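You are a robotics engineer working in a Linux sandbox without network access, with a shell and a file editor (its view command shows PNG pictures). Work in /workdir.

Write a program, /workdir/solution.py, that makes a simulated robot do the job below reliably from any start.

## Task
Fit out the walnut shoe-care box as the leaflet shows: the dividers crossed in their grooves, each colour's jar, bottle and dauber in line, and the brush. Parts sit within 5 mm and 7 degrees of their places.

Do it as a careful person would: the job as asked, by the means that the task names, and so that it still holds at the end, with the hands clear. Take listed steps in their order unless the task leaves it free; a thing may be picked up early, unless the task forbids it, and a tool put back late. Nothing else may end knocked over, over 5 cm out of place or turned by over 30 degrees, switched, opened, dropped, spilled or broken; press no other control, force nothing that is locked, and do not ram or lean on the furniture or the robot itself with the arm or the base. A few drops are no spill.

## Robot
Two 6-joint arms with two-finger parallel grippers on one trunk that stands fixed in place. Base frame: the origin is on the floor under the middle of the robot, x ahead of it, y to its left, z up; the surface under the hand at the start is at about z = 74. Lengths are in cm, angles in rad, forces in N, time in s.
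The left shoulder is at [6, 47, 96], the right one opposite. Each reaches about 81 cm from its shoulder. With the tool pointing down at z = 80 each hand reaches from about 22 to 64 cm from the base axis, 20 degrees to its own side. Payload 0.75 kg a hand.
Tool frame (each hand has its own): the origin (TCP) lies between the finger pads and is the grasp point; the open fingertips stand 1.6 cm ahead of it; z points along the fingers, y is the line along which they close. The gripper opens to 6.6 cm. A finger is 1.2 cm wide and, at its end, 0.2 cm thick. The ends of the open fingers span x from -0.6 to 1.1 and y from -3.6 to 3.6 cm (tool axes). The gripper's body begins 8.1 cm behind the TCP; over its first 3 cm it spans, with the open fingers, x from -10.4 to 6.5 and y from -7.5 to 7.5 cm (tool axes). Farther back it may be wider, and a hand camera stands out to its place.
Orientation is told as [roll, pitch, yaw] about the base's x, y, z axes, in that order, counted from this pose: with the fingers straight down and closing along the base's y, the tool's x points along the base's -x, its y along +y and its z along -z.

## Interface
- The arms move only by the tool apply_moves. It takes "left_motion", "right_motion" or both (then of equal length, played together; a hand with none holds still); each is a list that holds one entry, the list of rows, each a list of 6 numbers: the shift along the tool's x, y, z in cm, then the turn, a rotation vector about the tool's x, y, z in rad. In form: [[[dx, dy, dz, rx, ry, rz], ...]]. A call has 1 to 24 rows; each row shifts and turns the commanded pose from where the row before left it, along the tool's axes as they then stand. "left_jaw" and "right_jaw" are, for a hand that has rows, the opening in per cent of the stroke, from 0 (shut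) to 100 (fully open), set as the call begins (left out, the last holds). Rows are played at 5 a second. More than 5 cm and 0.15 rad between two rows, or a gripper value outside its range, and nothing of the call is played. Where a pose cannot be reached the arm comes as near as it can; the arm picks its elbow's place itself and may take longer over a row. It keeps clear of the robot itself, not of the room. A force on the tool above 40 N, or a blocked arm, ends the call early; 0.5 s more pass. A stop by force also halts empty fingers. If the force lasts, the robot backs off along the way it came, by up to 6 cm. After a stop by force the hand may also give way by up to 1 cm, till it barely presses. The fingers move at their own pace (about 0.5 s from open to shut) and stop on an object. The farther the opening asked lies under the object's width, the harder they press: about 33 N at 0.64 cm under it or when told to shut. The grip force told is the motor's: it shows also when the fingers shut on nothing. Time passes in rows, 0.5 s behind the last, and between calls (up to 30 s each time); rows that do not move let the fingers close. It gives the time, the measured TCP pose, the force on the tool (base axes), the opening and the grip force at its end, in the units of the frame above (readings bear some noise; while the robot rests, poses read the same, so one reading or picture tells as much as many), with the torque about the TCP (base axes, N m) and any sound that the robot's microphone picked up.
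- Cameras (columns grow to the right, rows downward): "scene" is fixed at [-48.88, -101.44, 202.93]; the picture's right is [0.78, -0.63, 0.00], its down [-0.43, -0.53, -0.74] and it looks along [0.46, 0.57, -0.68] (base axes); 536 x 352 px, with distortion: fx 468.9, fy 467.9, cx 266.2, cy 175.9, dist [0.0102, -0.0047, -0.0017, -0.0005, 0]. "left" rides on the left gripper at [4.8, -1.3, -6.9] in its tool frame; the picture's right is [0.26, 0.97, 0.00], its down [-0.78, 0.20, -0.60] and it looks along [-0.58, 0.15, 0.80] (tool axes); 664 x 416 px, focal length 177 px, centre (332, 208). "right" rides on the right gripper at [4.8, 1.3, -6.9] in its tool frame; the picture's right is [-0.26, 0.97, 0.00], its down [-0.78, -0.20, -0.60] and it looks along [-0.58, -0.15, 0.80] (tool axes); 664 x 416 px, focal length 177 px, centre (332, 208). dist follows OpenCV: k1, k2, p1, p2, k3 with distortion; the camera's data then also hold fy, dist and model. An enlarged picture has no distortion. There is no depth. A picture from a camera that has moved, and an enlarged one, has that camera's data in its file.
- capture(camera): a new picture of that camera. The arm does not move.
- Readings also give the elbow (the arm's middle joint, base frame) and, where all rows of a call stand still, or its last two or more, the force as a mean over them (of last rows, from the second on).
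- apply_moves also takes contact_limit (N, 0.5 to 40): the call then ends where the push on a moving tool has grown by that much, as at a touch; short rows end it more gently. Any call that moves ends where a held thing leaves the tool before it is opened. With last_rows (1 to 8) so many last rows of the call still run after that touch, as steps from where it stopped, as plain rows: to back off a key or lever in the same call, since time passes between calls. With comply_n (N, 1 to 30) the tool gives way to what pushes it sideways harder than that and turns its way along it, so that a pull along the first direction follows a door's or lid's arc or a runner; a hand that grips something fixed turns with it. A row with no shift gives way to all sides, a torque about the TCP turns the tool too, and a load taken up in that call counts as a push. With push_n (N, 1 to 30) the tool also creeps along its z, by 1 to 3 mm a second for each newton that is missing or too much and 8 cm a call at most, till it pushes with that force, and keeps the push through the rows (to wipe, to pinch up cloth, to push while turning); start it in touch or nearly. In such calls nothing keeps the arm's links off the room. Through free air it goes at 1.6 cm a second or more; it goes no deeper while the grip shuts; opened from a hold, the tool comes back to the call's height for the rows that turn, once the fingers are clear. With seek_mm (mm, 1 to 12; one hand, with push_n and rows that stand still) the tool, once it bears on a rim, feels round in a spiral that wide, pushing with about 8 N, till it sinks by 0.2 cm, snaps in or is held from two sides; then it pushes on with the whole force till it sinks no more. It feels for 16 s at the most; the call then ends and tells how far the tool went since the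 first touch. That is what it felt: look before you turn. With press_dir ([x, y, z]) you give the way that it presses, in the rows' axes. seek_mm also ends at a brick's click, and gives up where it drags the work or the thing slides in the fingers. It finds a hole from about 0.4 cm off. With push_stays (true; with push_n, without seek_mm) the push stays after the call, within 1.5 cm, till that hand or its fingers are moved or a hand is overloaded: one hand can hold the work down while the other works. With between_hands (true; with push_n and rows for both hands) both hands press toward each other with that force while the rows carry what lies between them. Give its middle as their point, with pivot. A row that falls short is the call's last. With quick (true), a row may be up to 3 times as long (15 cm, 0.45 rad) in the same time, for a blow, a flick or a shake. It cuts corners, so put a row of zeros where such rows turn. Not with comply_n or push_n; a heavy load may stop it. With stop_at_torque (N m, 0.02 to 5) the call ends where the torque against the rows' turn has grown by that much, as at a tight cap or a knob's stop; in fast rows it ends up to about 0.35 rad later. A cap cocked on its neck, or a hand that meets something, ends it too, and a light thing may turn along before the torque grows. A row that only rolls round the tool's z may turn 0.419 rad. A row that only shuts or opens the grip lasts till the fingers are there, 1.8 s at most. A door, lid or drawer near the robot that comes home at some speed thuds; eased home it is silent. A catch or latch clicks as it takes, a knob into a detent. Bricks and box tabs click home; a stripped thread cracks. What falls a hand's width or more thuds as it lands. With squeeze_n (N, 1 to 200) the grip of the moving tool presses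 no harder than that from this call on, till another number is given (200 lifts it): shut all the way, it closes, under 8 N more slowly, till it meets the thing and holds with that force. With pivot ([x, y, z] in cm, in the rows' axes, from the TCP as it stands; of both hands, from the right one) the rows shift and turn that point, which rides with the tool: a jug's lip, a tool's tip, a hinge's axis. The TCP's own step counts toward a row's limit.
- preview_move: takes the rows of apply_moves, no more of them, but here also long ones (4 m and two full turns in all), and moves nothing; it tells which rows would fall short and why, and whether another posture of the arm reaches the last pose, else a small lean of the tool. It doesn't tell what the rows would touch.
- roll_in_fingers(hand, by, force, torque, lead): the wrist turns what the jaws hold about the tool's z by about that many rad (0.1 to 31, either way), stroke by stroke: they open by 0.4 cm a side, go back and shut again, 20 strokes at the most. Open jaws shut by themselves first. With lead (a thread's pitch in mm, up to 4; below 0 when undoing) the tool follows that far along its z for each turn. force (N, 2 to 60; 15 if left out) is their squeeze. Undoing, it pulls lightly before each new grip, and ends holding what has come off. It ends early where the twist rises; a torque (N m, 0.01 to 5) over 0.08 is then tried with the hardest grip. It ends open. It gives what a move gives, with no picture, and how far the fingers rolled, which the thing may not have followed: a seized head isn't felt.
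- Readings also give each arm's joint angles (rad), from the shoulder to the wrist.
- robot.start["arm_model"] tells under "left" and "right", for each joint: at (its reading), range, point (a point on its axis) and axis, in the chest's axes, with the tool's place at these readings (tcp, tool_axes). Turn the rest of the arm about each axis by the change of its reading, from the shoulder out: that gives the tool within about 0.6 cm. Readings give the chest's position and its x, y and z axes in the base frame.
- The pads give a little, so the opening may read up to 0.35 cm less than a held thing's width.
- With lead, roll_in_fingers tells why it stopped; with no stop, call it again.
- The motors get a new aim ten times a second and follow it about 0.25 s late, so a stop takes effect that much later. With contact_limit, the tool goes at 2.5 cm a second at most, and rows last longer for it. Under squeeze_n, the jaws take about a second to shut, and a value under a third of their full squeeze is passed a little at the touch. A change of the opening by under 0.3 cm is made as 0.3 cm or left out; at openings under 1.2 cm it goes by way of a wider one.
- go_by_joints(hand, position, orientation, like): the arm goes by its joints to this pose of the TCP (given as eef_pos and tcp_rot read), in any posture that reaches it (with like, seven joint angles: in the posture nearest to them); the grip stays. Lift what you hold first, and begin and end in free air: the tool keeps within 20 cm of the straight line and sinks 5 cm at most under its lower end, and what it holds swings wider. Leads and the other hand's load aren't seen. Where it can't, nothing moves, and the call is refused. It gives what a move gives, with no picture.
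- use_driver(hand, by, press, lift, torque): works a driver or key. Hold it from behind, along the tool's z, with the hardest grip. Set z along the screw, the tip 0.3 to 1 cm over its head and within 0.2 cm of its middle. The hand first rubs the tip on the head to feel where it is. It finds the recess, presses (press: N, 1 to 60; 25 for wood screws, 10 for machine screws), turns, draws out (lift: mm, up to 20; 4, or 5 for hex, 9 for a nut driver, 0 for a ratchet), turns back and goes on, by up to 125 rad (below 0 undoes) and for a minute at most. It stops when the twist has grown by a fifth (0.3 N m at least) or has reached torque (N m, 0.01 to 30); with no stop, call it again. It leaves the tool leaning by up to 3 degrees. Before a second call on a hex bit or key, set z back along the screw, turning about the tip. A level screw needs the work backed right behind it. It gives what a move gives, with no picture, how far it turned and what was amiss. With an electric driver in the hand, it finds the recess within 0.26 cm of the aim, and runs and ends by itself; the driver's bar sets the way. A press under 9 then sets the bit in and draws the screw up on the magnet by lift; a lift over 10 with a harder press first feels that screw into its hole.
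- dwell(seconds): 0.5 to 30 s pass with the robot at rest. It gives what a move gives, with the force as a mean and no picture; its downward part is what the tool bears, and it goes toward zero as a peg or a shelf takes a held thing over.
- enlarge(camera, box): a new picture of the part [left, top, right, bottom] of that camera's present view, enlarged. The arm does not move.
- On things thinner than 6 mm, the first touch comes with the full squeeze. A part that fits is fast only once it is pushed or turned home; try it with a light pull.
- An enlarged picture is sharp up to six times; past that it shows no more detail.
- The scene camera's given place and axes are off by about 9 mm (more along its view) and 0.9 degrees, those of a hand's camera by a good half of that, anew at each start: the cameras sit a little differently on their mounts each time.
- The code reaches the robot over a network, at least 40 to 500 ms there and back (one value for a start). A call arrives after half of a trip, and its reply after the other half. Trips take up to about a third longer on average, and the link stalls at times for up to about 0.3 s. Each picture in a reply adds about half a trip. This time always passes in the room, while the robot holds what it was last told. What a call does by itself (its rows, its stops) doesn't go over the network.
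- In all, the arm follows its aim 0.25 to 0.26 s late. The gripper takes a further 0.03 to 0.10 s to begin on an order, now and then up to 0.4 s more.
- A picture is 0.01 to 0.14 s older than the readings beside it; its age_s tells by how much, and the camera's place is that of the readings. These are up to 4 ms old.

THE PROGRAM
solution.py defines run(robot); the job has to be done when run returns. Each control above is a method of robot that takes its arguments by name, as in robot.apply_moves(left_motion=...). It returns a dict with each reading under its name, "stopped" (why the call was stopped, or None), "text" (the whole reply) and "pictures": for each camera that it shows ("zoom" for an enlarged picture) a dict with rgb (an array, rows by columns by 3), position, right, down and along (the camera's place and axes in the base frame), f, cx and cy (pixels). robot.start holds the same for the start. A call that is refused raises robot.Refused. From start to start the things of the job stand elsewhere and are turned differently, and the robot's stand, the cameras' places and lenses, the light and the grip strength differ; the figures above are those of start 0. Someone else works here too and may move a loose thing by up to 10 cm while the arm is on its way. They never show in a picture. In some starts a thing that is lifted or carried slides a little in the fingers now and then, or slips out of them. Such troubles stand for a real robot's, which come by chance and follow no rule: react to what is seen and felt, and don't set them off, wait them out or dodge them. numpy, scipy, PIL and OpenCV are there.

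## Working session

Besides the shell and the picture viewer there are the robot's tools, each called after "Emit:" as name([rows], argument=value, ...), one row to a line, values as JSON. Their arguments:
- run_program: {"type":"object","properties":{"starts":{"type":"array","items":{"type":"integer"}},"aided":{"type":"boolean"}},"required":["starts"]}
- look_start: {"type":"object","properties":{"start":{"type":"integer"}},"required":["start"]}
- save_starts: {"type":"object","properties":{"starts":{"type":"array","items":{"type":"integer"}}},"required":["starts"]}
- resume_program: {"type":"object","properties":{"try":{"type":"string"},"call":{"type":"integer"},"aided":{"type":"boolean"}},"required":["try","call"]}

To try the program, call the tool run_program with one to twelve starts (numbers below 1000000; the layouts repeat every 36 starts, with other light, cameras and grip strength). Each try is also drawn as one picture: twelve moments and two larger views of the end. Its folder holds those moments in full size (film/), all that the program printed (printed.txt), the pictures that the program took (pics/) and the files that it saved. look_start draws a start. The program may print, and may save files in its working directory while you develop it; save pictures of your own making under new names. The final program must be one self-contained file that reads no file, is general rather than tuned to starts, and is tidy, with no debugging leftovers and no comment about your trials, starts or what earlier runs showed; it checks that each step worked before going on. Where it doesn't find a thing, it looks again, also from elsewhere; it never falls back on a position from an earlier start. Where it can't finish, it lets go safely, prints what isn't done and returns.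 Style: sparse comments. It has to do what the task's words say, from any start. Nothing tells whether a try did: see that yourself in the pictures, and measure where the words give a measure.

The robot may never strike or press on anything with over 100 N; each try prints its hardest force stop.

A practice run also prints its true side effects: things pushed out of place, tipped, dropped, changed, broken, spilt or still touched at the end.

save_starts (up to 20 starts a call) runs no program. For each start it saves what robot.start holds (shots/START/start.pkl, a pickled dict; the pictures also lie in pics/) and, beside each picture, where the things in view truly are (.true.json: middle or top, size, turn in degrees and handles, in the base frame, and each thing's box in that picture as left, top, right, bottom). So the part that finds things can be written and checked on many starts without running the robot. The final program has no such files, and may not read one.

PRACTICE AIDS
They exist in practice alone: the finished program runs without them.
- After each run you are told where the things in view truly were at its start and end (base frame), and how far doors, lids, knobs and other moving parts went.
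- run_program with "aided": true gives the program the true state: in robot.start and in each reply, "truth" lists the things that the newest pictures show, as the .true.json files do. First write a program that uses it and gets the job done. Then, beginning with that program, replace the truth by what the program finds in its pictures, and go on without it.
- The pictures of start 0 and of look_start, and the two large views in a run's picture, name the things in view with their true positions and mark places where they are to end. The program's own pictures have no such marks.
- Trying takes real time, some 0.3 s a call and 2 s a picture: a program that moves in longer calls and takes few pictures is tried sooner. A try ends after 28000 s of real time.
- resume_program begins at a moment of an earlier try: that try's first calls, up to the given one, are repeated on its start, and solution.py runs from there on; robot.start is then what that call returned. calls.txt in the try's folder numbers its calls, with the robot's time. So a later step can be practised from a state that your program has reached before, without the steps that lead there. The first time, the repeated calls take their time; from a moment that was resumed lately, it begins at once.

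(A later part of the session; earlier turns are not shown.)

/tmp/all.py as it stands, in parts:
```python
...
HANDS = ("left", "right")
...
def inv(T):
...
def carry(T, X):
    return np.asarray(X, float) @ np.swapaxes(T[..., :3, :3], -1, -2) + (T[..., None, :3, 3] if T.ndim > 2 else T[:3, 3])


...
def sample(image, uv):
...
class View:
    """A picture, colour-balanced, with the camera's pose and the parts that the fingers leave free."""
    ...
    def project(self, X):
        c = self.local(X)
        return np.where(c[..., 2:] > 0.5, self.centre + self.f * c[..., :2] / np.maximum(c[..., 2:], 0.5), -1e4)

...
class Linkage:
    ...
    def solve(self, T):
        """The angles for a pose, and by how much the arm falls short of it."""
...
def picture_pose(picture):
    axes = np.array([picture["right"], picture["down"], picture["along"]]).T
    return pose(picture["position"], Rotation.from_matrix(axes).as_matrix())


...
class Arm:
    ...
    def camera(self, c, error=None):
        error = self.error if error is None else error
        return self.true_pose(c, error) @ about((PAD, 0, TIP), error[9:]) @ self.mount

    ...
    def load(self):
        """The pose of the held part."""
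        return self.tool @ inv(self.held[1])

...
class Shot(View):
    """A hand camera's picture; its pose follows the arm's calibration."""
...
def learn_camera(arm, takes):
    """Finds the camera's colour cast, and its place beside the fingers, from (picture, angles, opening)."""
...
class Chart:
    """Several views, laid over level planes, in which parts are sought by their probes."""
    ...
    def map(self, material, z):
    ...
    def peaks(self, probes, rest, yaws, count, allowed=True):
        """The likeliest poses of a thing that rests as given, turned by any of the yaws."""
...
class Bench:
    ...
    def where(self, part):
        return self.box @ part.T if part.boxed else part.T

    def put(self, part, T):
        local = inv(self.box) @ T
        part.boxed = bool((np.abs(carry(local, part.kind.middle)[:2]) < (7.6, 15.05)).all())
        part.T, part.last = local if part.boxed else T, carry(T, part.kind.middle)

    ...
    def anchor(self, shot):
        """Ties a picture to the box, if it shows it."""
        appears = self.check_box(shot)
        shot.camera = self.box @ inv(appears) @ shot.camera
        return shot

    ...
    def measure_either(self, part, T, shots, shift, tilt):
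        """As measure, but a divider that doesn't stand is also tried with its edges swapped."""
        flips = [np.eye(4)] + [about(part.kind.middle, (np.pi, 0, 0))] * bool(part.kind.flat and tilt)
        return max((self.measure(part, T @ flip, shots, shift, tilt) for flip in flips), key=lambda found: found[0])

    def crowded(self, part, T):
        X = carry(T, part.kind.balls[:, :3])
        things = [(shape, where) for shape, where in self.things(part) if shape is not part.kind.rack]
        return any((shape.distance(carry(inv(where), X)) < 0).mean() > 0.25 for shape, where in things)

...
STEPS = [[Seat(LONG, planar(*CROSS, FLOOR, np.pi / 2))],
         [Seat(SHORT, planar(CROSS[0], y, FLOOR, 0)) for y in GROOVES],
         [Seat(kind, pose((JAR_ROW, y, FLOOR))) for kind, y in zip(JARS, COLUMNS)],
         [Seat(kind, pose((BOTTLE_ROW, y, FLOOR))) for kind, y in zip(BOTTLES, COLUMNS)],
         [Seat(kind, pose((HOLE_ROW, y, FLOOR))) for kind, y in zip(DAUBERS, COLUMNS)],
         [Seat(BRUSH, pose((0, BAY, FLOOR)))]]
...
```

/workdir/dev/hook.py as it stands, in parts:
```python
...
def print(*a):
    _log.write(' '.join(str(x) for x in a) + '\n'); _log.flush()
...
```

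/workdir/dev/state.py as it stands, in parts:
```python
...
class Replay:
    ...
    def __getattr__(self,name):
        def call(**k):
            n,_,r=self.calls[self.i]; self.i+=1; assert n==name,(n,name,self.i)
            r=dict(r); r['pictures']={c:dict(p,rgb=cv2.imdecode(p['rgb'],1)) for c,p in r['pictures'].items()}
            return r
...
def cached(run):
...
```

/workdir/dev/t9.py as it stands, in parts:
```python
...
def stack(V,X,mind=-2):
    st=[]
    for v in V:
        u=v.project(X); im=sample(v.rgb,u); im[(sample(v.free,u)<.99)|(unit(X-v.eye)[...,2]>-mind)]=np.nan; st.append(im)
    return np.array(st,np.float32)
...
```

```bash
cd /workdir && python3 dev/judge.py '026_*' | cut -c1-170 | head -120
```

```text
== 026_start0 | Not in place: short divider, black jar, brown jar, red jar, blue jar, black bottle, brown bottle, re
    130 UNSEATED short divider
    134 MISHAP something has moved opening 6.59 [38.7  0.6 84. ]
    141 find short divider 28 1.63 0.7 [26.93 -8.52 75.96 -0.34  0.94 -0.01]
    147 MISHAP the fingers missed the short divider opening 0.0 [ 26.3 -11.6  78.7]
    153 MISHAP the fingers missed the short divider opening 0.0 [ 26.1 -11.4  78.9]
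    159 MISHAP the fingers missed the short divider opening 0.0 [ 26.7 -11.4  78.6]
    165 MISHAP the fingers missed the short divider opening 0.0 [ 26.4 -10.7  78.5]
    171 MISHAP the fingers missed the short divider opening 1.83 [27.2 -4.2 76.8]
    177 MISHAP the fingers missed the short divider opening 0.0 [ 26.  -10.8  78.6]
    183 MISHAP the fingers missed the short divider opening 1.83 [26.7 -4.9 77.1]
    187 MISHAP something has moved opening 6.59 [26.6 -4.8 83. ]
    193 MISHAP the fingers missed the short divider opening 0.0 [26.2 -9.9 78.4]
    197 MISHAP something has moved opening 6.59 [26.3 -4.  82.8]
    201 MISHAP something has moved opening 6.59 [26.1 -4.1 82.4]
    207 MISHAP the fingers missed the short divider opening 0.0 [ 25.7 -11.8  78.1]
    211 MISHAP something has moved opening 6.59 [ 25.8 -11.5  82.3]
    217 MISHAP the fingers missed the short divider opening 0.0 [ 25.5 -11.7  78.3]
    223 MISHAP the fingers missed the short divider opening 0.0 [ 25.6 -10.   77.8]
    227 MISHAP something has moved opening 6.59 [26.3 -4.3 82.2]
    233 MISHAP the fingers missed the short divider opening 0.0 [ 25.6 -10.6  78.4]
    237 MISHAP something has moved opening 6.55 [26.2 -4.1 82.6]
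    243 MISHAP the fingers missed the short divider opening 1.79 [26.2 -4.4 76.6]
    247 MISHAP something has moved opening 6.55 [26.  -4.8 82.2]
    251 MISHAP something has moved opening 6.59 [26.6 -5.1 82. ]
    257 MISHAP the fingers missed the short divider opening 0.0 [ 26.4 -10.4  77.8]
    263 MISHAP the fingers missed the short divider opening 0.0 [ 26.4 -12.   78.3]
    269 MISHAP the fingers missed the short divider opening 1.83 [26.8 -5.3 76.8]
    273 MISHAP something has moved opening 6.59 [26.9 -5.  82.8]
    277 MISHAP something has moved opening 6.59 [ 26.7 -10.7  81.9]
    283 MISHAP the fingers missed the short divider opening 0.0 [ 26.2 -12.9  78.1]
    289 MISHAP the fingers missed the short divider opening 1.79 [27.5 -4.8 76.5]
    295 MISHAP the fingers missed the short divider opening 0.0 [ 26.8 -11.8  78.1]
    301 MISHAP the fingers missed the short divider opening 0.0 [ 27.2 -12.5  79. ]
    305 MISHAP something has moved opening 6.59 [ 26.9 -13.8  83. ]
    311 MISHAP the fingers missed the short divider opening 0.0 [ 26.3 -14.2  78.9]
    315 MISHAP something has moved opening 6.59 [ 26.2 -14.   82.6]
    321 MISHAP the fingers missed the short divider opening 1.79 [26.8 -5.7 76.7]
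    325 MISHAP something has moved opening 6.55 [26.9 -5.5 82.3]
    329 MISHAP something has moved opening 6.59 [ 26.1 -14.2  82.8]
    335 MISHAP the fingers missed the short divider opening 0.0 [ 26.6 -14.   78.7]
    341 MISHAP the fingers missed the short divider opening 0.0 [ 26.6 -11.6  78. ]
    347 MISHAP the fingers missed the short divider opening 0.0 [ 26.6 -10.4  78. ]
    353 MISHAP the fingers missed the short divider opening 0.0 [ 26.7 -12.7  78.3]
    359 MISHAP the fingers missed the short divider opening 0.0 [ 26.6 -12.4  78.3]
    364 MISHAP the fingers missed the short divider opening 0.0 [ 26.9 -12.2  78.3]
    370 MISHAP the fingers missed the short divider opening 0.0 [ 26.9 -10.5  77.7]
    376 MISHAP the fingers missed the short divider opening 0.0 [ 26.6 -11.4  77.7]
    382 MISHAP the fingers missed the short divider opening 0.0 [ 26.8 -10.8  77.5]
    388 MISHAP the fingers missed the short divider opening 0.0 [ 26.3 -12.4  78.2]
    394 MISHAP the fingers missed the short divider opening 0.0 [ 26.8 -13.3  78.4]
    400 MISHAP the fingers missed the short divider opening 0.0 [ 26.6 -14.6  78.5]
    406 MISHAP the fingers missed the short divider opening 0.0 [ 26.9 -10.5  77.7]
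    412 MISHAP the fingers missed the short divider opening 0.0 [ 26.7 -10.5  77.7]
    418 MISHAP the fingers missed the short divider opening 1.79 [27.6 -4.3 76.7]
    424 MISHAP the fingers missed the short divider opening 0.0 [ 27.2 -11.4  78. ]
    430 MISHAP the fingers missed the short divider opening 0.0 [ 26.7 -12.1  78.5]
    434 MISHAP something has moved opening 6.59 [ 26.7 -12.   82.4]
    438 MISHAP something has moved opening 6.59 [ 27.5 -11.1  82.9]
    444 MISHAP the fingers missed the short divider opening 0.0 [ 27.6 -11.3  78. ]
    450 MISHAP the fingers missed the short divider opening 0.0 [ 26.8 -12.5  78. ]
    456 MISHAP the fingers missed the short divider opening 0.0 [ 27.3 -12.1  77.9]
    460 MISHAP something has moved opening 6.55 [ 27.3 -12.5  82.4]
    466 MISHAP the fingers missed the short divider opening 0.0 [ 26.9 -12.8  78. ]
    470 MISHAP something has moved opening 6.55 [ 26.7 -13.5  82.3]
    476 MISHAP the fingers missed the short divider opening 0.0 [ 26.8 -13.5  78.5]
    480 MISHAP something has moved opening 6.55 [ 26.7 -14.   82.7]
    484 MISHAP something has moved opening 6.55 [ 26.9 -14.2  82.3]
    490 MISHAP the fingers missed the short divider opening 0.0 [ 27.  -14.3  78.4]
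    494 MISHAP something has moved opening 6.59 [ 27.1 -14.2  82.5]
    500 MISHAP the fingers missed the short divider opening 0.0 [ 26.6 -14.6  78.3]
    506 MISHAP the fingers missed the short divider opening 0.0 [ 26.8 -13.5  78.1]
    510 MISHAP something has moved opening 6.59 [28.  -6.5 82. ]
    514 MISHAP something has moved opening 6.59 [27.7 -6.5 82.1]
    518 MISHAP something has moved opening 6.59 [27.7 -6.6 82. ]
    524 MISHAP the fingers missed the short divider opening 0.0 [27.7 -6.4 77.7]
    530 MISHAP the fingers missed the short divider opening 0.0 [27.2 -5.8 78.1]
    536 MISHAP the fingers missed the short divider opening 0.0 [27.2 -5.4 77.8]
    540 MISHAP something has moved opening 6.59 [27.6 -4.7 81.9]
    544 MISHAP something has moved opening 6.59 [27.2 -4.3 82.8]
    550 MISHAP the fingers missed the short divider opening 0.0 [27.4 -4.9 78.4]
    556 MISHAP the fingers missed the short divider opening 0.0 [27.1 -4.6 78.2]
    562 MISHAP the fingers missed the short divider opening 0.0 [27.3 -5.8 78.3]
    568 MISHAP the fingers missed the short divider opening 0.0 [27.  -4.5 77.6]
    574 MISHAP the fingers missed the short divider opening 0.0 [27.4 -4.6 77.5]
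    580 MISHAP the fingers missed the short divider opening 0.0 [27.1 -5.1 77.6]
    worst [(42.87, 'black dauber', 0), (43.66, 'red tint bottle', 0)] max tilt 3 13
== 026_start30 | The box is fitted out.
    60 MISHAP dropped opening 6.57 [ 28.  -13.8  82.3]
    67 find long divider 28 1.94 0.78 [ 30.06 -17.12  74.46  -0.    -1.    -0.02]
    73 MISHAP the fingers missed the long divider opening 0.0 [31.2 -6.4 76.4]
    76 MISHAP the box isn't where it was opening 6.6 [ 30.3 -28.1  80.1]
    88 MISHAP the fingers missed the long divider opening 0.0 [ 30.9 -20.1  76.3]
    92 MISHAP the long divider isn't where it was opening 6.6 [ 31.2 -13.2  79.5]
    99 find long divider 28 1.96 0.75 [ 33.67 -17.17  74.39   0.     1.     0.02]
    283 MISHAP the black bottle isn't where it was opening 6.57 [54.1 -3.3 86.9]
    290 find black bottle 13 1.86 0.67 [55.88 -3.31 78.12  0.    0.    1.  ]
    worst [(0.37, 'red polish jar', 0), (0.4, 'black polish jar', 0)] max tilt 0 13
== 026_start32 | The box is fitted out.
    192 MISHAP dropped opening 6.6 [49.9 27.7 85.8]
    198 find blue bottle 13 1.69 0.63 [50.22 26.8  76.15 -1.    0.   -0.01]
    worst [(11.85, 'buffing brush', 0), (26.05, 'blue dauber', 0)] max tilt 0 15
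== 026_start33 | The box is fitted out.
    94 STOP 105 stopped in row 9 (right hand): the held thing left the tool; the commanded pose is now the measured one
    95 MISHAP stopped in row 9 (right hand): the held thing left the tool; the commanded pose is now the measured one opening 0.0 [42.5 -
    98 MISHAP the box isn't where it was opening 6.6 [43.3 -8.7 99.6]
    111 find short divider 28 2.25 0.89 [ 29.79 -23.56  76.47   0.     0.     1.  ]
    138 MISHAP the short divider isn't where it was opening 6.56 [ 26.7 -24.   82.5]
    145 find short divider 28 2.04 0.76 [ 37.38 -10.34  74.18   0.01   1.    -0.01]
    192 MISHAP dropped opening 6.56 [43.3 29.9 82.4]
    198 find black jar 13 1.64 0.54 [41.39 25.89 76.6   0.    0.    1.  ]
    251 MISHAP the fingers missed the black jar opening 4.44 [32.9  2.6 79.8]
    worst [(0.39, 'black tint bottle', 0), (45.09, 'buffing brush', 0)] max tilt 0 15
== 026_start35 | The box is fitted out.
    128 MISHAP the blue jar isn't where it was opening 6.59 [43.6 25.  83.5]
    135 find blue jar 13 1.83 0.6 [49.21 23.99 76.51  0.    0.    1.  ]
    266 MISHAP dropped opening 6.59 [ 66.4 -40.3  88.8]
    271 find black dauber 13 0.98 0.26 [ 56.01 -31.44  74.2   -1.     0.    -0.04]
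    274 find black dauber 13 1.08 0.4 [ 51.85 -24.73  76.01  -1.     0.     0.  ]
    325 find black dauber 13 1.03 0.25 [ 62.97 -35.64  75.18  -1.     0.     0.01]
```

```bash
cd /workdir && sed -n '100,148p' runs/026_start0/log.txt | cut -c1-170; echo; sed -n '54,100p' runs/026_start30/log.txt | cut -c1-170; cat dev/t36.py
```

```text
   [call 124 picture 31]
   box fit 0.62 0.56 495 [0.007 0.02  0.019 0.003 0.002 0.001]
  placed short divider 0.75 [ 0.055 -0.032  0.081  0.    -0.007 -0.003]
   [call 127 picture 32]
  pick short divider right score 0.58 off [-0.21 -0.23 -0.03  0.    0.   -0.03] lean 0 cost 2.0  
   down [ 0.019 -0.068 -0.032 -0.002  0.002 -0.001]
   opening 0.47 [ 0.009 -0.074 -0.023 -0.002  0.004 -0.003]
   [call 134 picture 33]
   held [0.74, 0.73] 51 [-0.039  0.014  0.026 -0.005  0.002  0.002]
   box fit 0.64 0.59 399 [-0.033  0.023  0.049  0.002 -0.     0.001]
   hover [ 0.034  0.008 -0.24   0.004 -0.003  0.002]
   work 3.7 2.8 left 2.47 [ 0.027  0.044 -2.471  0.006  0.003 -0.005]
   work 2.8 2.3 left 1.97 [-0.047 -0.078 -1.975 -0.005  0.005  0.001]
   work 2.3 -0.3 left 0.18 [-0.134 -0.11  -0.186 -0.008  0.007 -0.003]
   [call 144 picture 34]
   box fit 0.65 0.64 561 [ 0.039  0.1    0.038  0.003  0.001 -0.005]
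  placed short divider 0.74 [ 0.113 -0.059  0.423  0.    -0.043 -0.005]
   [call 146 picture 35]
   box fit 0.73 0.71 603 [ 0.063  0.1    0.011  0.003 -0.002 -0.005]
   [call 148 picture 36]
   box fit 0.72 0.72 645 [ 0.023  0.075  0.028  0.004  0.    -0.003]
  inspect short divider 0.71 [0.49  0.037]
  inspect short divider 0.72 [0.022 0.015]
  inspect short divider 0.76 [0.045 0.001]
   [call 151 picture 37]
   box fit 0.72 0.68 399 [ 0.008  0.032  0.021  0.001  0.002 -0.002]
  inspect short divider 0.69 [0.48  0.039]
   [call 154 picture 38]
   box fit 0.69 0.66 449 [-0.014  0.209  0.038  0.005  0.    -0.002]
  inspect short divider 0.69 [0.469 0.048]
UNSEATED short divider
   [call 157 picture 39]
   box fit 0.69 0.68 371 [ 0.097  0.122 -0.066 -0.003 -0.001 -0.006]
  pick short divider left score 0.68 off [-0.2   0.09  3.52 -3.11 -0.   -0.13] lean 16 cost 0.6  
MISHAP something has moved opening 6.59 [38.7  0.6 84. ]
   [call 159 picture 40]
   box fit 0.58 0.51 834 [ 0.095 -0.011  0.003  0.    -0.001 -0.   ]
   [call 161 picture 41]
   box fit 0.7 0.66 497 [ 0.094  0.027  0.056 -0.003 -0.001 -0.002]
   [call 164 picture 42]
   box fit 0.73 0.72 589 [-0.031 -0.02  -0.032  0.     0.002 -0.002]
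   find short divider 28 1.63 0.7 [26.93 -8.52 75.96 -0.34  0.94 -0.01]
   [call 166 picture 43]
   box fit 0.67 0.64 458 [0.054 0.097 0.04  0.002 0.001 0.   ]
  pick short divider right score 0.32 off [-0.22  0.06 -0.07  0.01 -0.01 -0.07] lean 20 cost 12.5  spare
   down [-0.064 -0.031 -0.048  0.003 -0.001 -0.004]
   opening 0.0 [-0.063 -0.001 -0.018  0.003 -0.001 -0.004]
MISHAP the fingers missed the short divider opening 0.0 [ 26.3 -11.6  78.7]
   [call 177 picture 44]

   [call 52 picture 21]
   box fit 0.75 0.7 392 [-0.04   0.057  0.029 -0.    -0.005  0.001]
  pick long divider right score 0.61 off [-0.07 -0.01 -0.09  0.    0.   -0.  ] lean 0 cost 0.4  
   down [-0.048  0.071 -0.147  0.006 -0.003 -0.001]
   opening 0.47 [-0.084 -0.061 -0.138 -0.001 -0.001 -0.002]
DROP long divider [ 29.1 -16.9  80.7]
MISHAP dropped opening 6.57 [ 28.  -13.8  82.3]
   [call 70 picture 22]
   box fit 0.74 0.72 855 [ 0.104 -0.07  -0.036 -0.001 -0.    -0.001]
   [call 73 picture 23]
   box fit 0.66 0.63 405 [ 0.049  0.02   0.046  0.001 -0.003  0.001]
   [call 77 picture 24]
   box fit 0.61 0.53 497 [ 0.027 -0.007 -0.075 -0.     0.     0.001]
   find long divider 28 1.94 0.78 [ 30.06 -17.12  74.46  -0.    -1.    -0.02]
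   [call 81 picture 25]
   box fit 0.64 0.56 464 [-0.086 -0.073  0.014 -0.002  0.004  0.001]
  pick long divider left score 0.79 off [-0.08 -0.1  -0.11 -0.01 -0.01 -0.  ] lean 20 cost 20.0  spare
   down [ 0.548  0.252 -0.798  0.002 -0.009  0.012]
   opening 0.0 [-1.318 -0.678 -0.566 -0.003 -0.005 -0.021]
MISHAP the fingers missed the long divider opening 0.0 [31.2 -6.4 76.4]
   [call 100 picture 26]
   box fit 0.11 0.08 203 [ 0.179  0.027  0.106  0.001 -0.003 -0.001]
MISHAP the box isn't where it was opening 6.6 [ 30.3 -28.1  80.1]
   [call 104 picture 27]
   [call 106 picture 28]
   [call 109 picture 29]
   box fit 0.75 0.72 814 [-0.002 -0.003 -0.004  0.001  0.001  0.   ]
   box fit 0.7 0.69 829 [-0.042  0.114 -0.06   0.003  0.003  0.002]
   box fit 0.61 0.6 727 [-0.067  0.012  0.042  0.     0.     0.002]
   [call 112 picture 30]
   box fit 0.69 0.68 444 [-0.042  0.083 -0.048  0.001 -0.001  0.001]
  pick long divider right score 0.76 off [ 1.09  0.5  -0.14  0.01 -0.   -0.09] lean 0 cost 13.9  spare
   down [ 0.024 -0.058 -0.62  -0.001 -0.005  0.001]
   opening 0.0 [-0.099  0.014 -0.651  0.002 -0.003 -0.003]
MISHAP the fingers missed the long divider opening 0.0 [ 30.9 -20.1  76.3]
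   [call 125 picture 31]
   box fit 0.74 0.74 366 [-0.003  0.061 -0.017 -0.001 -0.     0.002]
  pick long divider right score 0.09 off [-0.04  0.21 -0.12 -0.01  0.   -0.03] lean 0 cost 15.0  spare
MISHAP the long divider isn't where it was opening 6.6 [ 31.2 -13.2  79.5]
   [call 127 picture 32]
   box fit 0.75 0.73 824 [ 0.072 -0.095 -0.008 -0.001 -0.     0.001]
   [call 130 picture 33]
   box fit 0.65 0.66 383 [ 0.086  0.009  0.056  0.    -0.002  0.003]
   [call 134 picture 34]
   box fit 0.65 0.56 519 [ 0.066 -0.01  -0.014 -0.    -0.003  0.002]
   find long divider 28 1.96 0.75 [ 33.67 -17.17  74.39   0.     1.     0.02]
   [call 137 picture 35]
import pickle,sys,numpy as np,glob
R=pickle.load(open(glob.glob('/workdir/runs/'+sys.argv[1])[0]+'/rec.pkl','rb')); name=sys.argv[2]; a,b=int(sys.argv[3]),int(sys.argv[4]); hand=sys.argv[5]
box=None
for i,(n,k,r) in enumerate(R['calls']):
    T={t['name']:t for t in r.get('truth',[])}
    box=T.get('walnut shoe-care box',box)
    if a<=i+1<=b and name in T:
        t=T[name]; y=np.radians(box['yaw']+90); v=np.array(t['centre'])-[*box['centre'][:2],74]; v=np.array([v[0]*np.cos(y)+v[1]*np.sin(y),-v[0]*np.sin(y)+v[1]*np.cos(y),v[2]])
        m=k.get(hand+'_motion')
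        print(i+1,n[:5],k.get('camera') or (len(m[0]) if m else 'other'),v.round(2),t['tilt'],'tcp-part',(np.array(r[hand+'_eef_pos'])-t['centre']).round(2) if hand+'_eef_pos' in r else '',r.get(hand+'_ft_force',''))
```

```bash
cd /workdir && cat > dev/t39.py <<'E'
import pickle,sys,numpy as np,glob
np.set_printoptions(suppress=True,linewidth=200)
R=pickle.load(open(glob.glob('/workdir/runs/'+sys.argv[1])[0]+'/rec.pkl','rb')); a,b=int(sys.argv[2]),int(sys.argv[3]); names=sys.argv[4:]
for i,(n,k,r) in enumerate(R['calls']):
    if a<=i+1<=b:
        h='left' if 'left_motion' in k or k.get('camera')=='left' else 'right'
        m=k.get(h+'_motion')
        print(i+1,h[0],len(m[0]) if m else 'cap',r.get(h+'_eef_pos',''),r.get(h+'_opening',''),r.get(h+'_ft_force',''),*[(t['name'][:5],t['centre'],t['yaw'],t['tilt']) for t in r.get('truth',[]) if any(x in t['name'] for x in names)])
E
python3 dev/t39.py 026_start30 80 126 walnut long | cut -c1-200; echo;  python3 dev/t39.py 026_start0 133 144 short | cut -c1-220
```

```text
80 l 4 [30.77, -6.97, 80.57] 6.6 [0.0, -1.1, 1.8] ('walnu', [41.9, -12.5, 76.2], -89.0, 0) ('long ', [31.1, -16.6, 74.3], -89.0, 90)
81 l cap    ('walnu', [41.9, -12.5, 76.2], -89.0, 0) ('long ', [31.1, -16.6, 74.3], -89.0, 90)
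82 l 5 [30.51, -7.32, 78.22] 4.37 [-1.2, -0.4, 4.0] ('walnu', [41.9, -12.5, 76.2], -89.0, 0) ('long ', [31.1, -16.6, 74.3], -89.0, 90)
83 l 2 [30.45, -7.08, 78.07] 4.37 [1.0, -4.8, -0.4] ('walnu', [41.9, -12.5, 76.2], -89.0, 0) ('long ', [31.1, -16.6, 74.3], -89.0, 90)
84 l 2 [30.44, -6.99, 78.04] 4.4 [-1.4, 1.1, -0.2] ('walnu', [41.9, -12.5, 76.2], -89.0, 0) ('long ', [31.1, -16.6, 74.3], -89.0, 90)
85 l 2 [30.46, -6.98, 78.05] 4.37 [-1.3, -1.6, -0.4] ('walnu', [41.9, -12.5, 76.2], -89.0, 0) ('long ', [31.1, -16.6, 74.3], -89.0, 90)
86 l 5 [30.21, -7.52, 77.51] 4.28 [-7.3, 1.4, 12.6] ('walnu', [41.9, -12.5, 76.2], -89.0, 0) ('long ', [31.1, -16.6, 74.3], -89.0, 90)
87 l 5 [30.1, -7.59, 77.25] 4.25 [-9.3, 2.9, 16.2] ('walnu', [41.9, -12.5, 76.2], -89.0, 0) ('long ', [31.1, -16.6, 74.3], -89.0, 90)
88 l 5 [29.97, -7.66, 77.03] 4.22 [-12.4, 6.9, 18.1] ('walnu', [41.9, -12.5, 76.2], -89.0, 0) ('long ', [31.1, -16.6, 74.3], -89.0, 90)
89 l 2 [29.87, -7.38, 76.91] 4.31 [-8.1, -2.2, 6.3] ('walnu', [42.0, -12.5, 76.2], -90.0, 0) ('long ', [31.1, -16.6, 74.3], -89.0, 90)
90 l 2 [29.96, -7.29, 76.89] 4.28 [-7.1, -3.2, 6.4] ('walnu', [42.0, -12.5, 76.2], -90.0, 0) ('long ', [31.1, -16.6, 74.3], -89.0, 90)
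91 l 2 [30.07, -7.26, 76.9] 4.25 [-9.0, -1.2, 8.8] ('walnu', [42.1, -12.5, 76.2], -90.0, 0) ('long ', [31.1, -16.6, 74.3], -89.0, 90)
92 l 2 [31.93, -6.31, 76.67] 0.0 [-1.2, 0.1, 2.2] ('walnu', [42.1, -12.5, 76.2], -90.0, 0) ('long ', [32.0, -16.6, 74.3], -94.0, 90)
93 l 2 [31.84, -6.33, 76.67] 0.96 [-1.7, 1.7, 5.4] ('walnu', [42.2, -12.5, 76.2], -90.0, 0) ('long ', [32.1, -16.6, 74.3], -94.0, 90)
94 l 7 [32.84, -5.15, 77.9] 0.99 [-0.2, 0.4, -2.5] ('walnu', [42.4, -12.4, 76.2], -91.0, 0) ('long ', [32.1, -16.5, 74.3], -94.0, 90)
95 l 5 [33.33, -4.21, 78.72] 6.51 [-2.0, -1.7, -3.0] ('walnu', [44.3, -12.4, 76.2], -97.0, 0) ('long ', [32.1, -16.5, 74.3], -94.0, 90)
96 l 19 [30.37, 43.01, 105.53] 6.57 [2.7, -0.9, 1.4] ('walnu', [45.1, -11.8, 76.2], -100.0, 0) ('long ', [32.1, -16.5, 74.3], -94.0, 90)
97 r 24 [31.43, -28.1, 81.49] 6.6 [2.8, 0.5, -0.7] ('walnu', [45.1, -11.8, 76.2], -100.0, 0) ('long ', [32.1, -16.5, 74.3], -94.0, 90)
98 r 1 [31.41, -28.11, 81.48] 6.6 [3.3, 0.5, -0.9] ('walnu', [45.1, -11.8, 76.2], -100.0, 0) ('long ', [32.1, -16.5, 74.3], -94.0, 90)
99 r 5 [31.49, -28.14, 80.09] 6.6 [0.7, 0.5, 2.4] ('walnu', [45.1, -11.8, 76.2], -100.0, 0) ('long ', [32.1, -16.5, 74.3], -94.0, 90)
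100 r cap    ('walnu', [45.1, -11.8, 76.2], -100.0, 0) ('long ', [32.1, -16.5, 74.3], -94.0, 90)
101 r 5 [31.42, -28.16, 81.38] 6.6 [0.9, 1.1, -1.5] ('walnu', [45.1, -11.8, 76.2], -100.0, 0) ('long ', [32.1, -16.5, 74.3], -94.0, 90)
102 r 24 [34.79, -18.48, 101.61] 6.6 [1.0, 0.5, -2.0] ('walnu', [45.1, -11.8, 76.2], -100.0, 0) ('long ', [32.1, -16.5, 74.3], -94.0, 90)
103 r 2 [34.86, -18.42, 102.02] 6.6 [1.0, 0.0, -2.5] ('walnu', [45.1, -11.8, 76.2], -100.0, 0) ('long ', [32.1, -16.5, 74.3], -94.0, 90)
104 r cap    ('walnu', [45.1, -11.8, 76.2], -100.0, 0) ('long ', [32.1, -16.5, 74.3], -94.0, 90)
105 r 17 [37.76, -9.95, 102.96] 6.6 [-3.0, -5.1, -2.2] ('walnu', [45.1, -11.8, 76.2], -100.0, 0) ('long ', [32.1, -16.5, 74.3], -94.0, 90)
106 r cap    ('walnu', [45.1, -11.8, 76.2], -100.0, 0) ('long ', [32.1, -16.5, 74.3], -94.0, 90)
107 r 24 [43.2, -15.46, 104.08] 6.6 [4.1, 2.8, 2.1] ('walnu', [45.1, -11.8, 76.2], -100.0, 0) ('long ', [32.1, -16.5, 74.3], -94.0, 90)
108 r 1 [43.2, -15.46, 104.09] 6.6 [3.3, 1.4, -0.1] ('walnu', [45.1, -11.8, 76.2], -100.0, 0) ('long ', [32.1, -16.5, 74.3], -94.0, 90)
109 r cap    ('walnu', [45.1, -11.8, 76.2], -100.0, 0) ('long ', [32.1, -16.5, 74.3], -94.0, 90)
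110 r 14 [30.63, -19.09, 83.15] 6.6 [2.8, 2.6, -1.5] ('walnu', [45.1, -11.8, 76.2], -100.0, 0) ('long ', [32.1, -16.5, 74.3], -94.0, 90)
111 r 5 [30.58, -19.06, 80.14] 6.6 [1.4, 0.9, 1.2] ('walnu', [45.1, -11.8, 76.2], -100.0, 0) ('long ', [32.1, -16.5, 74.3], -94.0, 90)
112 r cap    ('walnu', [45.1, -11.8, 76.2], -100.0, 0) ('long ', [32.1, -16.5, 74.3], -94.0, 90)
113 r 6 [31.36, -18.72, 77.5] 4.4 [-1.7, -2.4, 0.9] ('walnu', [45.1, -11.8, 76.2], -100.0, 0) ('long ', [32.1, -16.5, 74.3], -94.0, 90)
114 r 5 [31.44, -18.65, 76.49] 4.4 [-5.0, -5.3, 6.7] ('walnu', [45.1, -11.8, 76.2], -100.0, 0) ('long ', [32.1, -16.5, 74.3], -94.0, 90)
115 r 4 [31.48, -18.6, 76.45] 4.37 [-4.1, -2.1, 23.2] ('walnu', [45.1, -11.8, 76.2], -100.0, 0) ('long ', [32.1, -16.4, 74.3], -94.0, 90)
116 r 4 [31.49, -18.57, 76.44] 4.34 [-3.9, -1.9, 29.3] ('walnu', [45.1, -11.8, 76.2], -100.0, 0) ('long ', [32.1, -16.4, 74.3], -94.0, 90)
117 r 2 [31.42, -18.75, 76.46] 4.37 [-3.6, 0.4, 6.8] ('walnu', [45.1, -11.8, 76.2], -100.0, 0) ('long ', [32.1, -16.4, 74.3], -94.0, 90)
118 r 2 [31.54, -18.82, 76.49] 0.0 [0.1, 0.6, 7.5] ('walnu', [45.1, -11.8, 76.2], -100.0, 0) ('long ', [34.7, -16.7, 74.3], -99.0, 90)
119 r 2 [31.56, -18.84, 76.5] 0.99 [-1.1, -0.6, 4.4] ('walnu', [45.1, -11.8, 76.2], -100.0, 0) ('long ', [34.7, -16.7, 74.3], -99.0, 90)
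120 r 7 [31.31, -19.13, 78.52] 0.99 [-0.4, 1.0, -2.3] ('walnu', [45.1, -11.8, 76.2], -100.0, 0) ('long ', [34.7, -16.7, 74.3], -99.0, 90)
121 r 5 [31.11, -19.4, 80.2] 6.6 [-0.1, -0.8, -3.2] ('walnu', [45.1, -11.8, 76.2], -100.0, 0) ('long ', [34.7, -16.7, 74.3], -99.0, 90)
122 r 4 [30.93, -19.66, 82.47] 6.6 [-0.7, -0.2, -3.0] ('walnu', [45.1, -11.8, 76.2], -100.0, 0) ('long ', [34.7, -16.7, 74.3], -99.0, 90)
123 r 6 [31.71, -12.04, 82.34] 6.6 [-3.7, -3.6, 0.3] ('walnu', [45.1, -11.8, 76.2], -100.0, 0) ('long ', [34.7, -16.7, 74.3], -99.0, 90)
124 r 4 [31.74, -11.75, 79.68] 6.6 [0.6, 1.6, 1.6] ('walnu', [45.1, -11.8, 76.2], -100.0, 0) ('long ', [34.7, -16.7, 74.3], -99.0, 90)
125 r cap    ('walnu', [45.1, -11.8, 76.2], -100.0, 0) ('long ', [34.7, -16.7, 74.3], -99.0, 90)
126 r 10 [29.73, -17.94, 99.39] 6.6 [2.0, 4.0, 0.7] ('walnu', [45.1, -11.8, 76.2], -100.0, 0) ('long ', [34.7, -16.7, 74.3], -99.0, 90)

133 r 22 [39.45, -0.06, 83.92] 0.47 [-5.4, -7.9, 0.0] ('short', [42.0, -11.0, 76.7], 0.0, 0) ('short', [41.9, -5.3, 76.7], -180.0, 0) ('short', [42.0, 0.3, 81.6], -1.0, 1)
134 r cap    ('short', [42.0, -11.0, 76.7], 0.0, 0) ('short', [41.9, -5.3, 76.7], -180.0, 0) ('short', [42.0, 0.3, 81.6], -1.0, 1)
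135 r 5 [39.38, 0.01, 82.8] 0.47 [4.6, 6.6, 0.4] ('short', [42.0, -11.0, 76.7], 0.0, 0) ('short', [41.9, -5.3, 76.7], -180.0, 0) ('short', [41.9, 0.4, 80.5], 0.0, 1)
136 r 2 [39.37, 0.18, 83.0] 0.47 [-3.1, -4.3, -2.2] ('short', [42.0, -11.0, 76.7], 0.0, 0) ('short', [41.9, -5.3, 76.7], -180.0, 0) ('short', [41.9, 0.6, 80.7], 0.0, 0)
137 r 2 [39.32, 0.11, 83.27] 0.47 [-2.5, -3.9, -1.4] ('short', [42.0, -11.0, 76.7], 0.0, 0) ('short', [41.9, -5.3, 76.7], -180.0, 0) ('short', [41.9, 0.5, 80.9], 0.0, 1)
138 r 21 [39.34, 0.07, 81.59] 0.47 [-3.1, -4.5, 0.0] ('short', [42.0, -11.0, 76.7], 0.0, 0) ('short', [41.9, -5.3, 76.7], -180.0, 0) ('short', [41.9, 0.5, 79.3], 0.0, 1)
139 r 15 [39.43, 0.19, 81.1] 0.47 [6.2, 9.0, 3.3] ('short', [42.0, -10.9, 76.7], -1.0, 0) ('short', [42.0, -5.1, 76.7], 180.0, 0) ('short', [42.0, 0.6, 78.9], 0.0, 3)
140 r 19 [39.54, 0.22, 79.31] 0.47 [-1.2, -1.4, 5.0] ('short', [42.0, -10.9, 76.7], 0.0, 0) ('short', [42.0, -5.2, 76.7], 180.0, 0) ('short', [42.1, 0.6, 77.2], 0.0, 3)
141 r 2 [39.5, 0.05, 78.84] 1.48 [0.8, 1.0, 0.7] ('short', [42.0, -10.9, 76.7], 0.0, 0) ('short', [42.0, -5.2, 76.7], 180.0, 0) ('short', [42.1, 0.6, 77.2], 0.0, 3)
142 r 7 [39.52, 0.23, 82.21] 1.48 [-0.9, 0.0, -2.6] ('short', [42.0, -10.9, 76.7], 0.0, 0) ('short', [42.0, -5.2, 76.7], 180.0, 0) ('short', [42.1, 0.6, 77.2], 0.0, 3)
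143 r 5 [39.57, 0.26, 85.29] 6.55 [-0.9, -0.4, -2.3] ('short', [42.0, -10.9, 76.7], 0.0, 0) ('short', [42.0, -5.2, 76.7], 180.0, 0) ('short', [42.1, 0.6, 77.2], 0.0, 3)
144 r cap    ('short', [42.0, -10.9, 76.7], 0.0, 0) ('short', [42.0, -5.2, 76.7], 180.0, 0) ('short', [42.1, 0.6, 77.2], 0.0, 3)
```

```bash
cd /workdir && python3 dev/pics.py 026_start30 25 30 s=2 c=2 x0=130 x1=530 h=330
```

```text
(no output)
```

View /workdir/view/a.png

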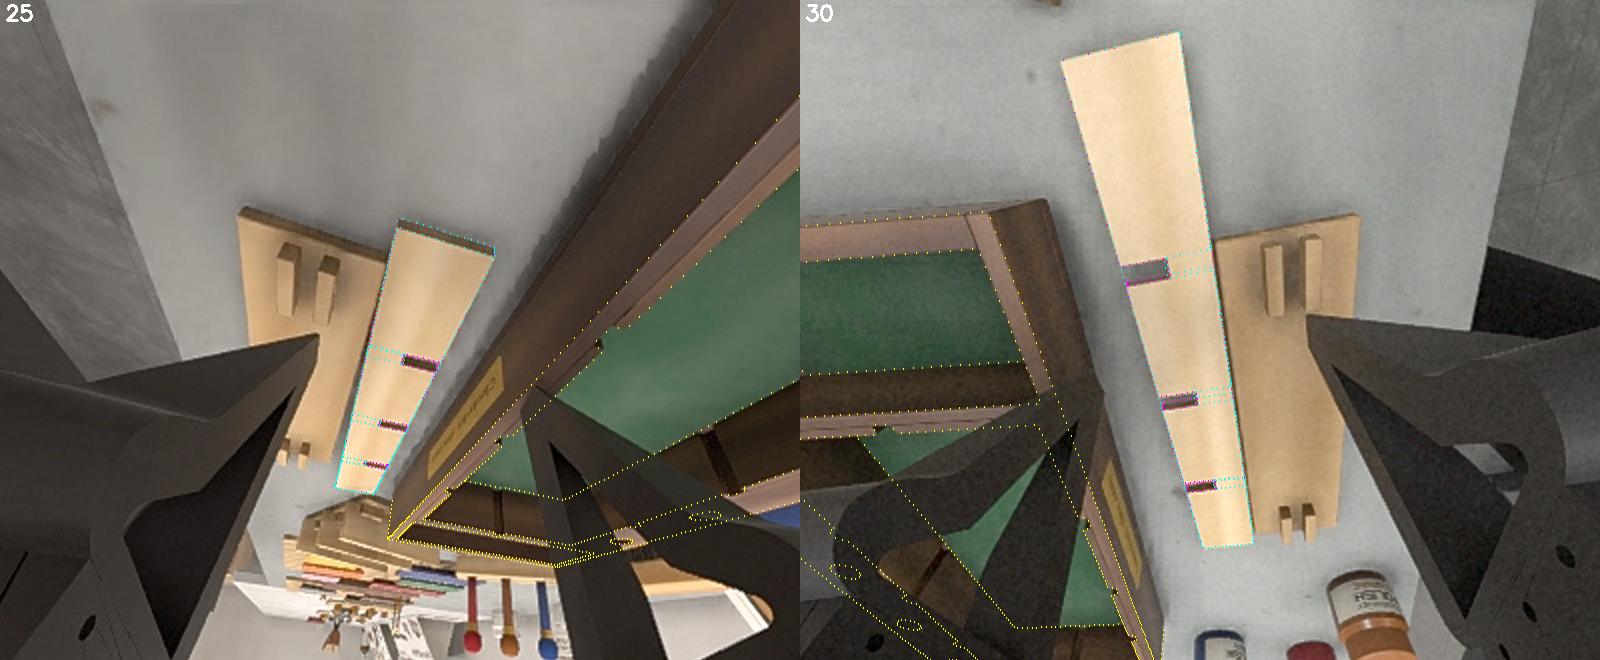

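```bash
cd /workdir && python3 - <<'E'
import glob,json,collections,pickle
S=collections.defaultdict(set)
for f in glob.glob('shots/*/pics/*.true.json')+glob.glob('shots/*/*.true.json'):
    d=json.load(open(f)); d=d if isinstance(d,list) else d.get('things',d)
    for t in d: S[t['name']].add(tuple(t.get('size',[])))
for f in glob.glob('runs/02[4-6]*/rec.pkl')[:8]:
    R=pickle.load(open(f,'rb'))
    for n,k,r in R['calls']:
        for t in r.get('truth',[]): S[t['name']].add(tuple(t.get('size',[])))
for n,s in sorted(S.items()): print(n,list(s)[:3])
E
```

```text
black dauber [(2.2, 2.2, 10.4)]
black polish jar [(4.7, 4.7, 5.3)]
black tint bottle [(4.6, 4.6, 8.4)]
blue dauber [(2.2, 2.2, 10.4)]
blue polish jar [(4.7, 4.7, 5.3)]
blue tint bottle [(4.6, 4.6, 8.4)]
brown dauber [(2.2, 2.2, 10.4)]
brown polish jar [(4.7, 4.7, 5.3)]
brown tint bottle [(4.6, 4.6, 8.4)]
buffing brush [(4.0, 12.8, 5.0)]
long divider [(23.3, 0.6, 3.4)]
red dauber [(2.2, 2.2, 10.4)]
red polish jar [(4.7, 4.7, 5.3)]
red tint bottle [(4.6, 4.6, 8.4)]
short divider [(11.7, 0.6, 3.4)]
walnut shoe-care box [(30.1, 15.2, 4.4)]
```

```bash
cd /workdir/dev && cat > t40.py <<'E'
from state import *
run=sys.argv[1]; b=cached(run); R=pickle.load(open(f'/workdir/runs/{run}/rec.pkl','rb'))
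P=[(k['camera'],r['pictures'][k['camera']]) for n,k,r in R['calls'] if n=='capture']
def ortho(k,T,z,w=14,h=9,s=28):
    hand,p=P[k-1]; arm=b.arms[HANDS.index(hand)]
    c=arm.links.solve(picture_pose(p)@inv(arm.given_mount))[0]
    v=View(dict(p,rgb=cv2.imdecode(p['rgb'],1)),arm.camera(c),1)
    X=np.stack(np.meshgrid(np.arange(-w,w,1/s),np.arange(-h,h,1/s),[z]),-1)[:,:,0]
    im=np.clip(sample(v.rgb,v.project(carry(T,X))),0,255).astype(np.uint8)[...,::-1].copy()
    for x in range(-w,w):
        for y in range(-h,h): cv2.circle(im,((x+w)*s,(y+h)*s),2 if x and y else 4,(0,0,255),-1)
    return im
ims=[ortho(int(a.split(':')[0]),b.racks[int(a.split(':')[1])][1],float(a.split(':')[2])) for a in sys.argv[2:]]
cv2.imwrite('/workdir/view/a.png',np.vstack([np.hstack(ims[i:i+2]) for i in range(0,len(ims),2)]))
E
python3 t40.py 025_start30 22:0:0.8 24:0:0.8 22:2:0.8 24:2:0.8
```

```text
(no output)
```

View /workdir/view/a.png

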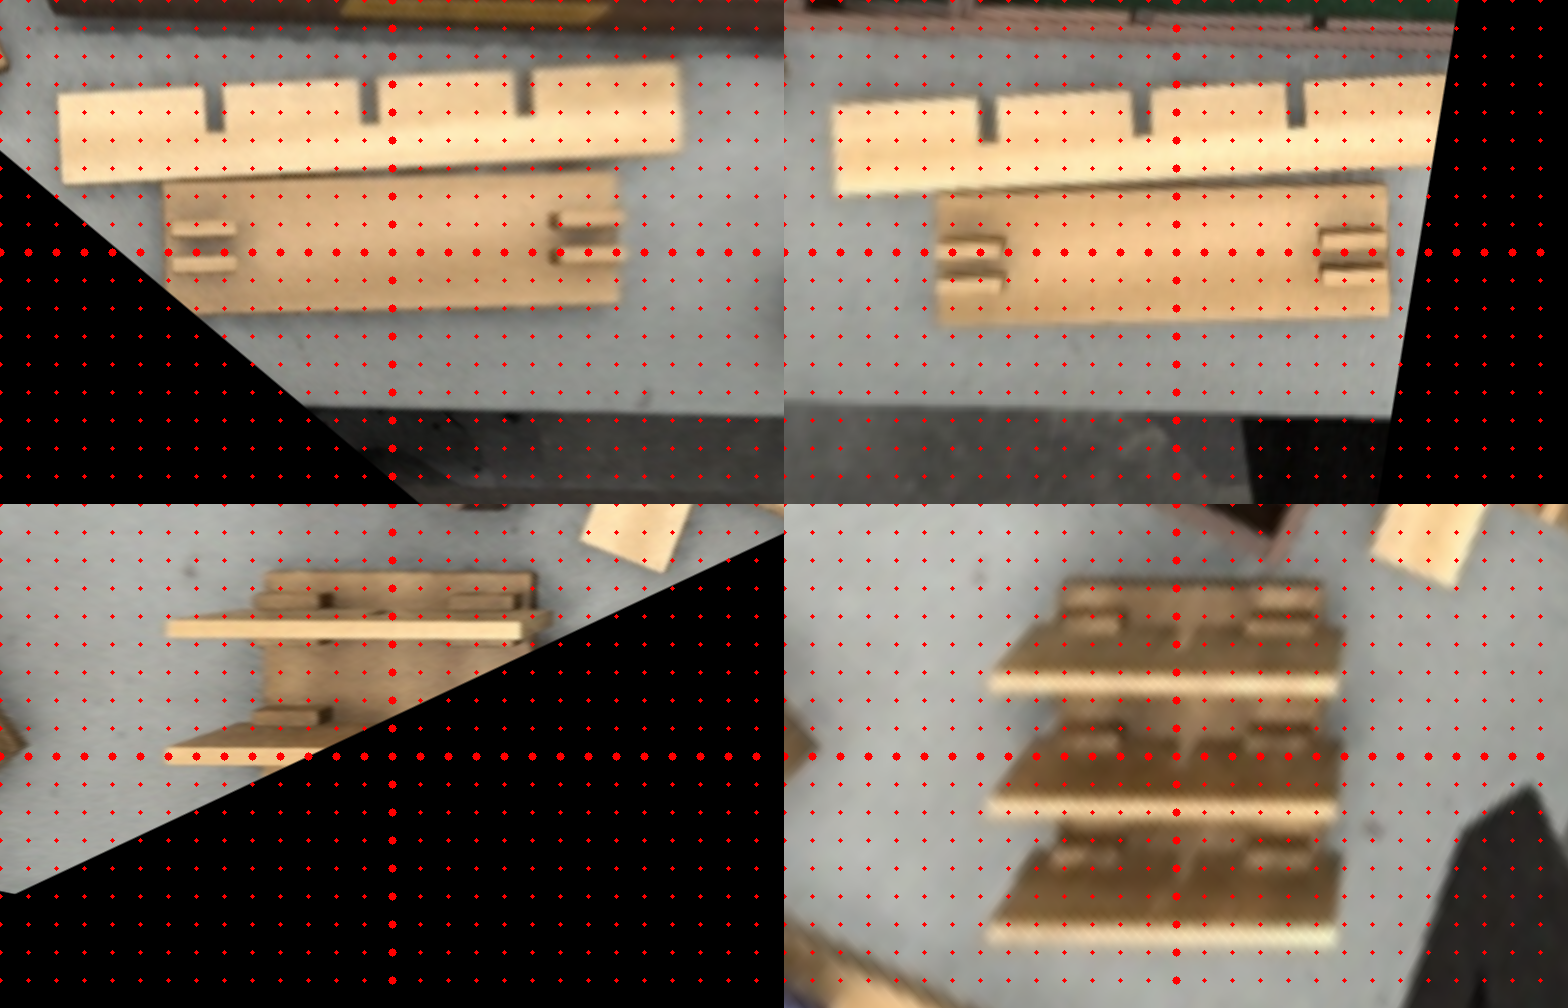

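```bash
cd /workdir/dev && cat >> state.py <<'E'
def pictures(run):
    R=pickle.load(open(glob.glob(f'/workdir/runs/{run}')[0]+'/rec.pkl','rb')); out=[]; op={h:6.6 for h in HANDS}
    for n,k,r in R['calls']:
        for h in HANDS: op[h]=r.get(h+'_opening',op[h])
        if n=='capture': out.append((k['camera'],r['pictures'][k['camera']],op[k['camera']],r.get('truth',[])))
    return out
def shots_of(b,P,numbers):
    """Shots from recorded pictures; the cameras are learnt from the survey's."""
    def take(k):
        hand,p,opening,_=P[k-1]; arm=b.arms[HANDS.index(hand)]
        return arm,(dict(p,rgb=cv2.imdecode(p['rgb'],1)),arm.links.solve(picture_pose(p)@inv(arm.given_mount))[0],opening)
    if not getattr(b,'learnt',0):
        b.learnt=1; b.calibration.covariance*=0.02
        for arm,first in zip(b.arms,(1,7)): learn_camera(arm,[take(k)[1] for k in range(first,first+6)])
    return [Shot(a,*t) for a,t in map(take,numbers)]
def seat_all(b,n):
    seats=[s for step in STEPS for s in step][:n]
    for s in seats:
        p=next(p for p in b.parts if p.kind is s.kind and p.seat is None); b.put(p,b.where(s)); p.seat=s
E
cat > t41.py <<'E'
from state import *
run='026_start0'; b=cached(run); P=pictures(run)
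seat_all(b,4); part=b.parts[1]; print(b.where(part)[:3,3]); part.T=part.seat=None
shots=[b.anchor(s) for s in shots_of(b,P,[40,41,42])]
c=part.last[:2]; chart=Chart(shots,c-21,c+21); kind=part.kind
beyond = (np.abs(carry(inv(b.box), chart.floor)[..., :2]) - (7.6, 15.05)).max(-1); G=[]
for rest in kind.rests:
    allowed = beyond < kind.size.max() / 4 if rest.boxed else beyond > 0
    for l,T in chart.peaks(rest.probes, rest.T, rest.yaws, 2 if rest.tilt else 14, allowed):
        if l>0.4: G.append((l-rest.tilt,b.crowded(part,T),carry(T,kind.middle).round(1),T[2,:3].round(1),rest,T))
for g in sorted(G,key=lambda g:-g[0])[:50]:
    print(round(g[0],2),*g[1:4], '' if g[1] else round(b.measure_either(part,g[5],shots,0.4+2*g[4].tilt,g[4].tilt)[0],2))
E
python3 t41.py
```

```text
[41.813  0.63  75.   ]
   box fit 0.58 0.5 824 [ 0.137  0.107 -0.066  0.001  0.    -0.004]
   box fit 0.68 0.65 498 [ 0.078  0.091  0.066 -0.004  0.002 -0.002]
   box fit 0.74 0.73 589 [0.048 0.217 0.053 0.003 0.001 0.001]
0.92 True [ 41.5 -11.1  76.7] [0. 0. 1.] 
0.87 True [41.5 -5.1 76.7] [0. 0. 1.] 
0.84 False [41.5  0.6 76.7] [0. 0. 1.] 0.59
0.76 True [25.  -7.8 75.3] [0.  0.7 0.7] 
0.75 True [41.8 -8.7 76.7] [0. 0. 1.] 
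0.74 True [ 43.6 -11.1  76.7] [0. 0. 1.] 
0.72 True [27.4 -8.4 75.3] [0.  0.7 0.7] 
0.71 True [41.8  2.4 76.7] [0. 0. 1.] 
0.71 True [26.2 -8.7 74.3] [0. 1. 0.] 
0.68 True [41.8 -3.3 76.7] [0. 0. 1.] 
0.68 True [ 41.8 -12.9  76.7] [0. 0. 1.] 
0.67 True [26.5 -6.6 75.7] [0.3 1.  0. ] 
0.66 True [43.6 -5.1 76.7] [0. 0. 1.] 
0.66 True [41.8 -1.2 76.7] [0. 0. 1.] 
0.66 True [42.1 -6.9 76.7] [0. 0. 1.] 
0.66 False [26.5 -6.6 75.7] [-0.3  1.   0. ] 0.48
0.63 False [38.8  0.6 76.7] [0. 0. 1.] 0.34
0.62 False [43.6  0.6 76.7] [0. 0. 1.] 0.6
0.6 True [ 38.8 -11.1  76.7] [0. 0. 1.] 
0.55 False [26.2 -8.7 75.7] [0.3 1.  0. ] 0.73
0.55 False [40.3 -7.5 80.1] [0. 0. 1.] 0.64
0.55 False [26.2 -8.7 75.7] [-0.3  1.   0. ] 0.6
0.53 False [24.7 -6.3 77.1] [0.3 0.  1. ] 0.33
0.52 True [27.4 -6.9 76.7] [0.3 0.7 0.7] 
0.51 False [27.4 -7.8 76.7] [-0.3  0.7  0.7] 0.44
0.51 True [25.9 -6.9 74.3] [0. 1. 0.] 
0.49 True [25.6 -6.9 76.7] [-0.3  0.7  0.7] 
0.48 False [25.6 -7.5 76.7] [0.3 0.7 0.7] 0.44
0.47 False [24.7 -7.5 77.1] [-0.3  0.   1. ] 0.44
0.45 False [ 43.9 -12.   75.3] [0. 1. 0.] 0.56
0.44 False [ 40.3 -10.2  80.1] [0. 0. 1.] 0.56
0.42 False [41.2 -4.5 79.7] [0.  0.7 0.7] 0.41
0.42 False [26.8 -6.6 77.1] [-0.3  0.   1. ] 0.34
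0.41 False [ 41.8 -12.3  75.3] [0. 1. 0.] 0.55
0.41 False [26.8 -6.6 77.1] [0.3 0.  1. ] 0.2
0.39 False [41.8 -8.4 78.1] [0.3 0.  1. ] 0.57
0.38 False [41.2  0.9 79.7] [0.  0.7 0.7] 0.67
0.38 False [42.1  0.6 78.1] [0.3 0.  1. ] 0.67
0.37 True [41.8  0.9 78.1] [-0.3  0.   1. ] 
0.37 False [41.8 -9.6 78.1] [-0.3  0.   1. ] 0.76
0.36 False [43.3 -4.8 76.3] [0.  0.7 0.7] 0.39
0.35 False [41.2 -9.9 78.7] [0. 1. 0.] 0.33
0.35 False [40.6 -7.5 81.1] [0.3 0.7 0.7] 0.56
0.35 False [ 41.5 -11.4  76.7] [0.3 1.  0. ] 0.63
0.34 False [ 40.3 -11.1  81.5] [0.3 0.  1. ] 0.33
0.34 False [ 41.5 -12.   76.7] [-0.3  1.   0. ] 0.53
0.34 False [40.3 -8.4 81.5] [-0.3  0.   1. ] 0.57
0.34 False [40.3  0.6 81.1] [0.3 0.7 0.7] 0.6
0.33 False [42.4  0.9 77.7] [0.3 0.7 0.7] 0.61
0.33 False [40.3 -8.4 81.5] [0.3 0.  1. ] 0.53
```

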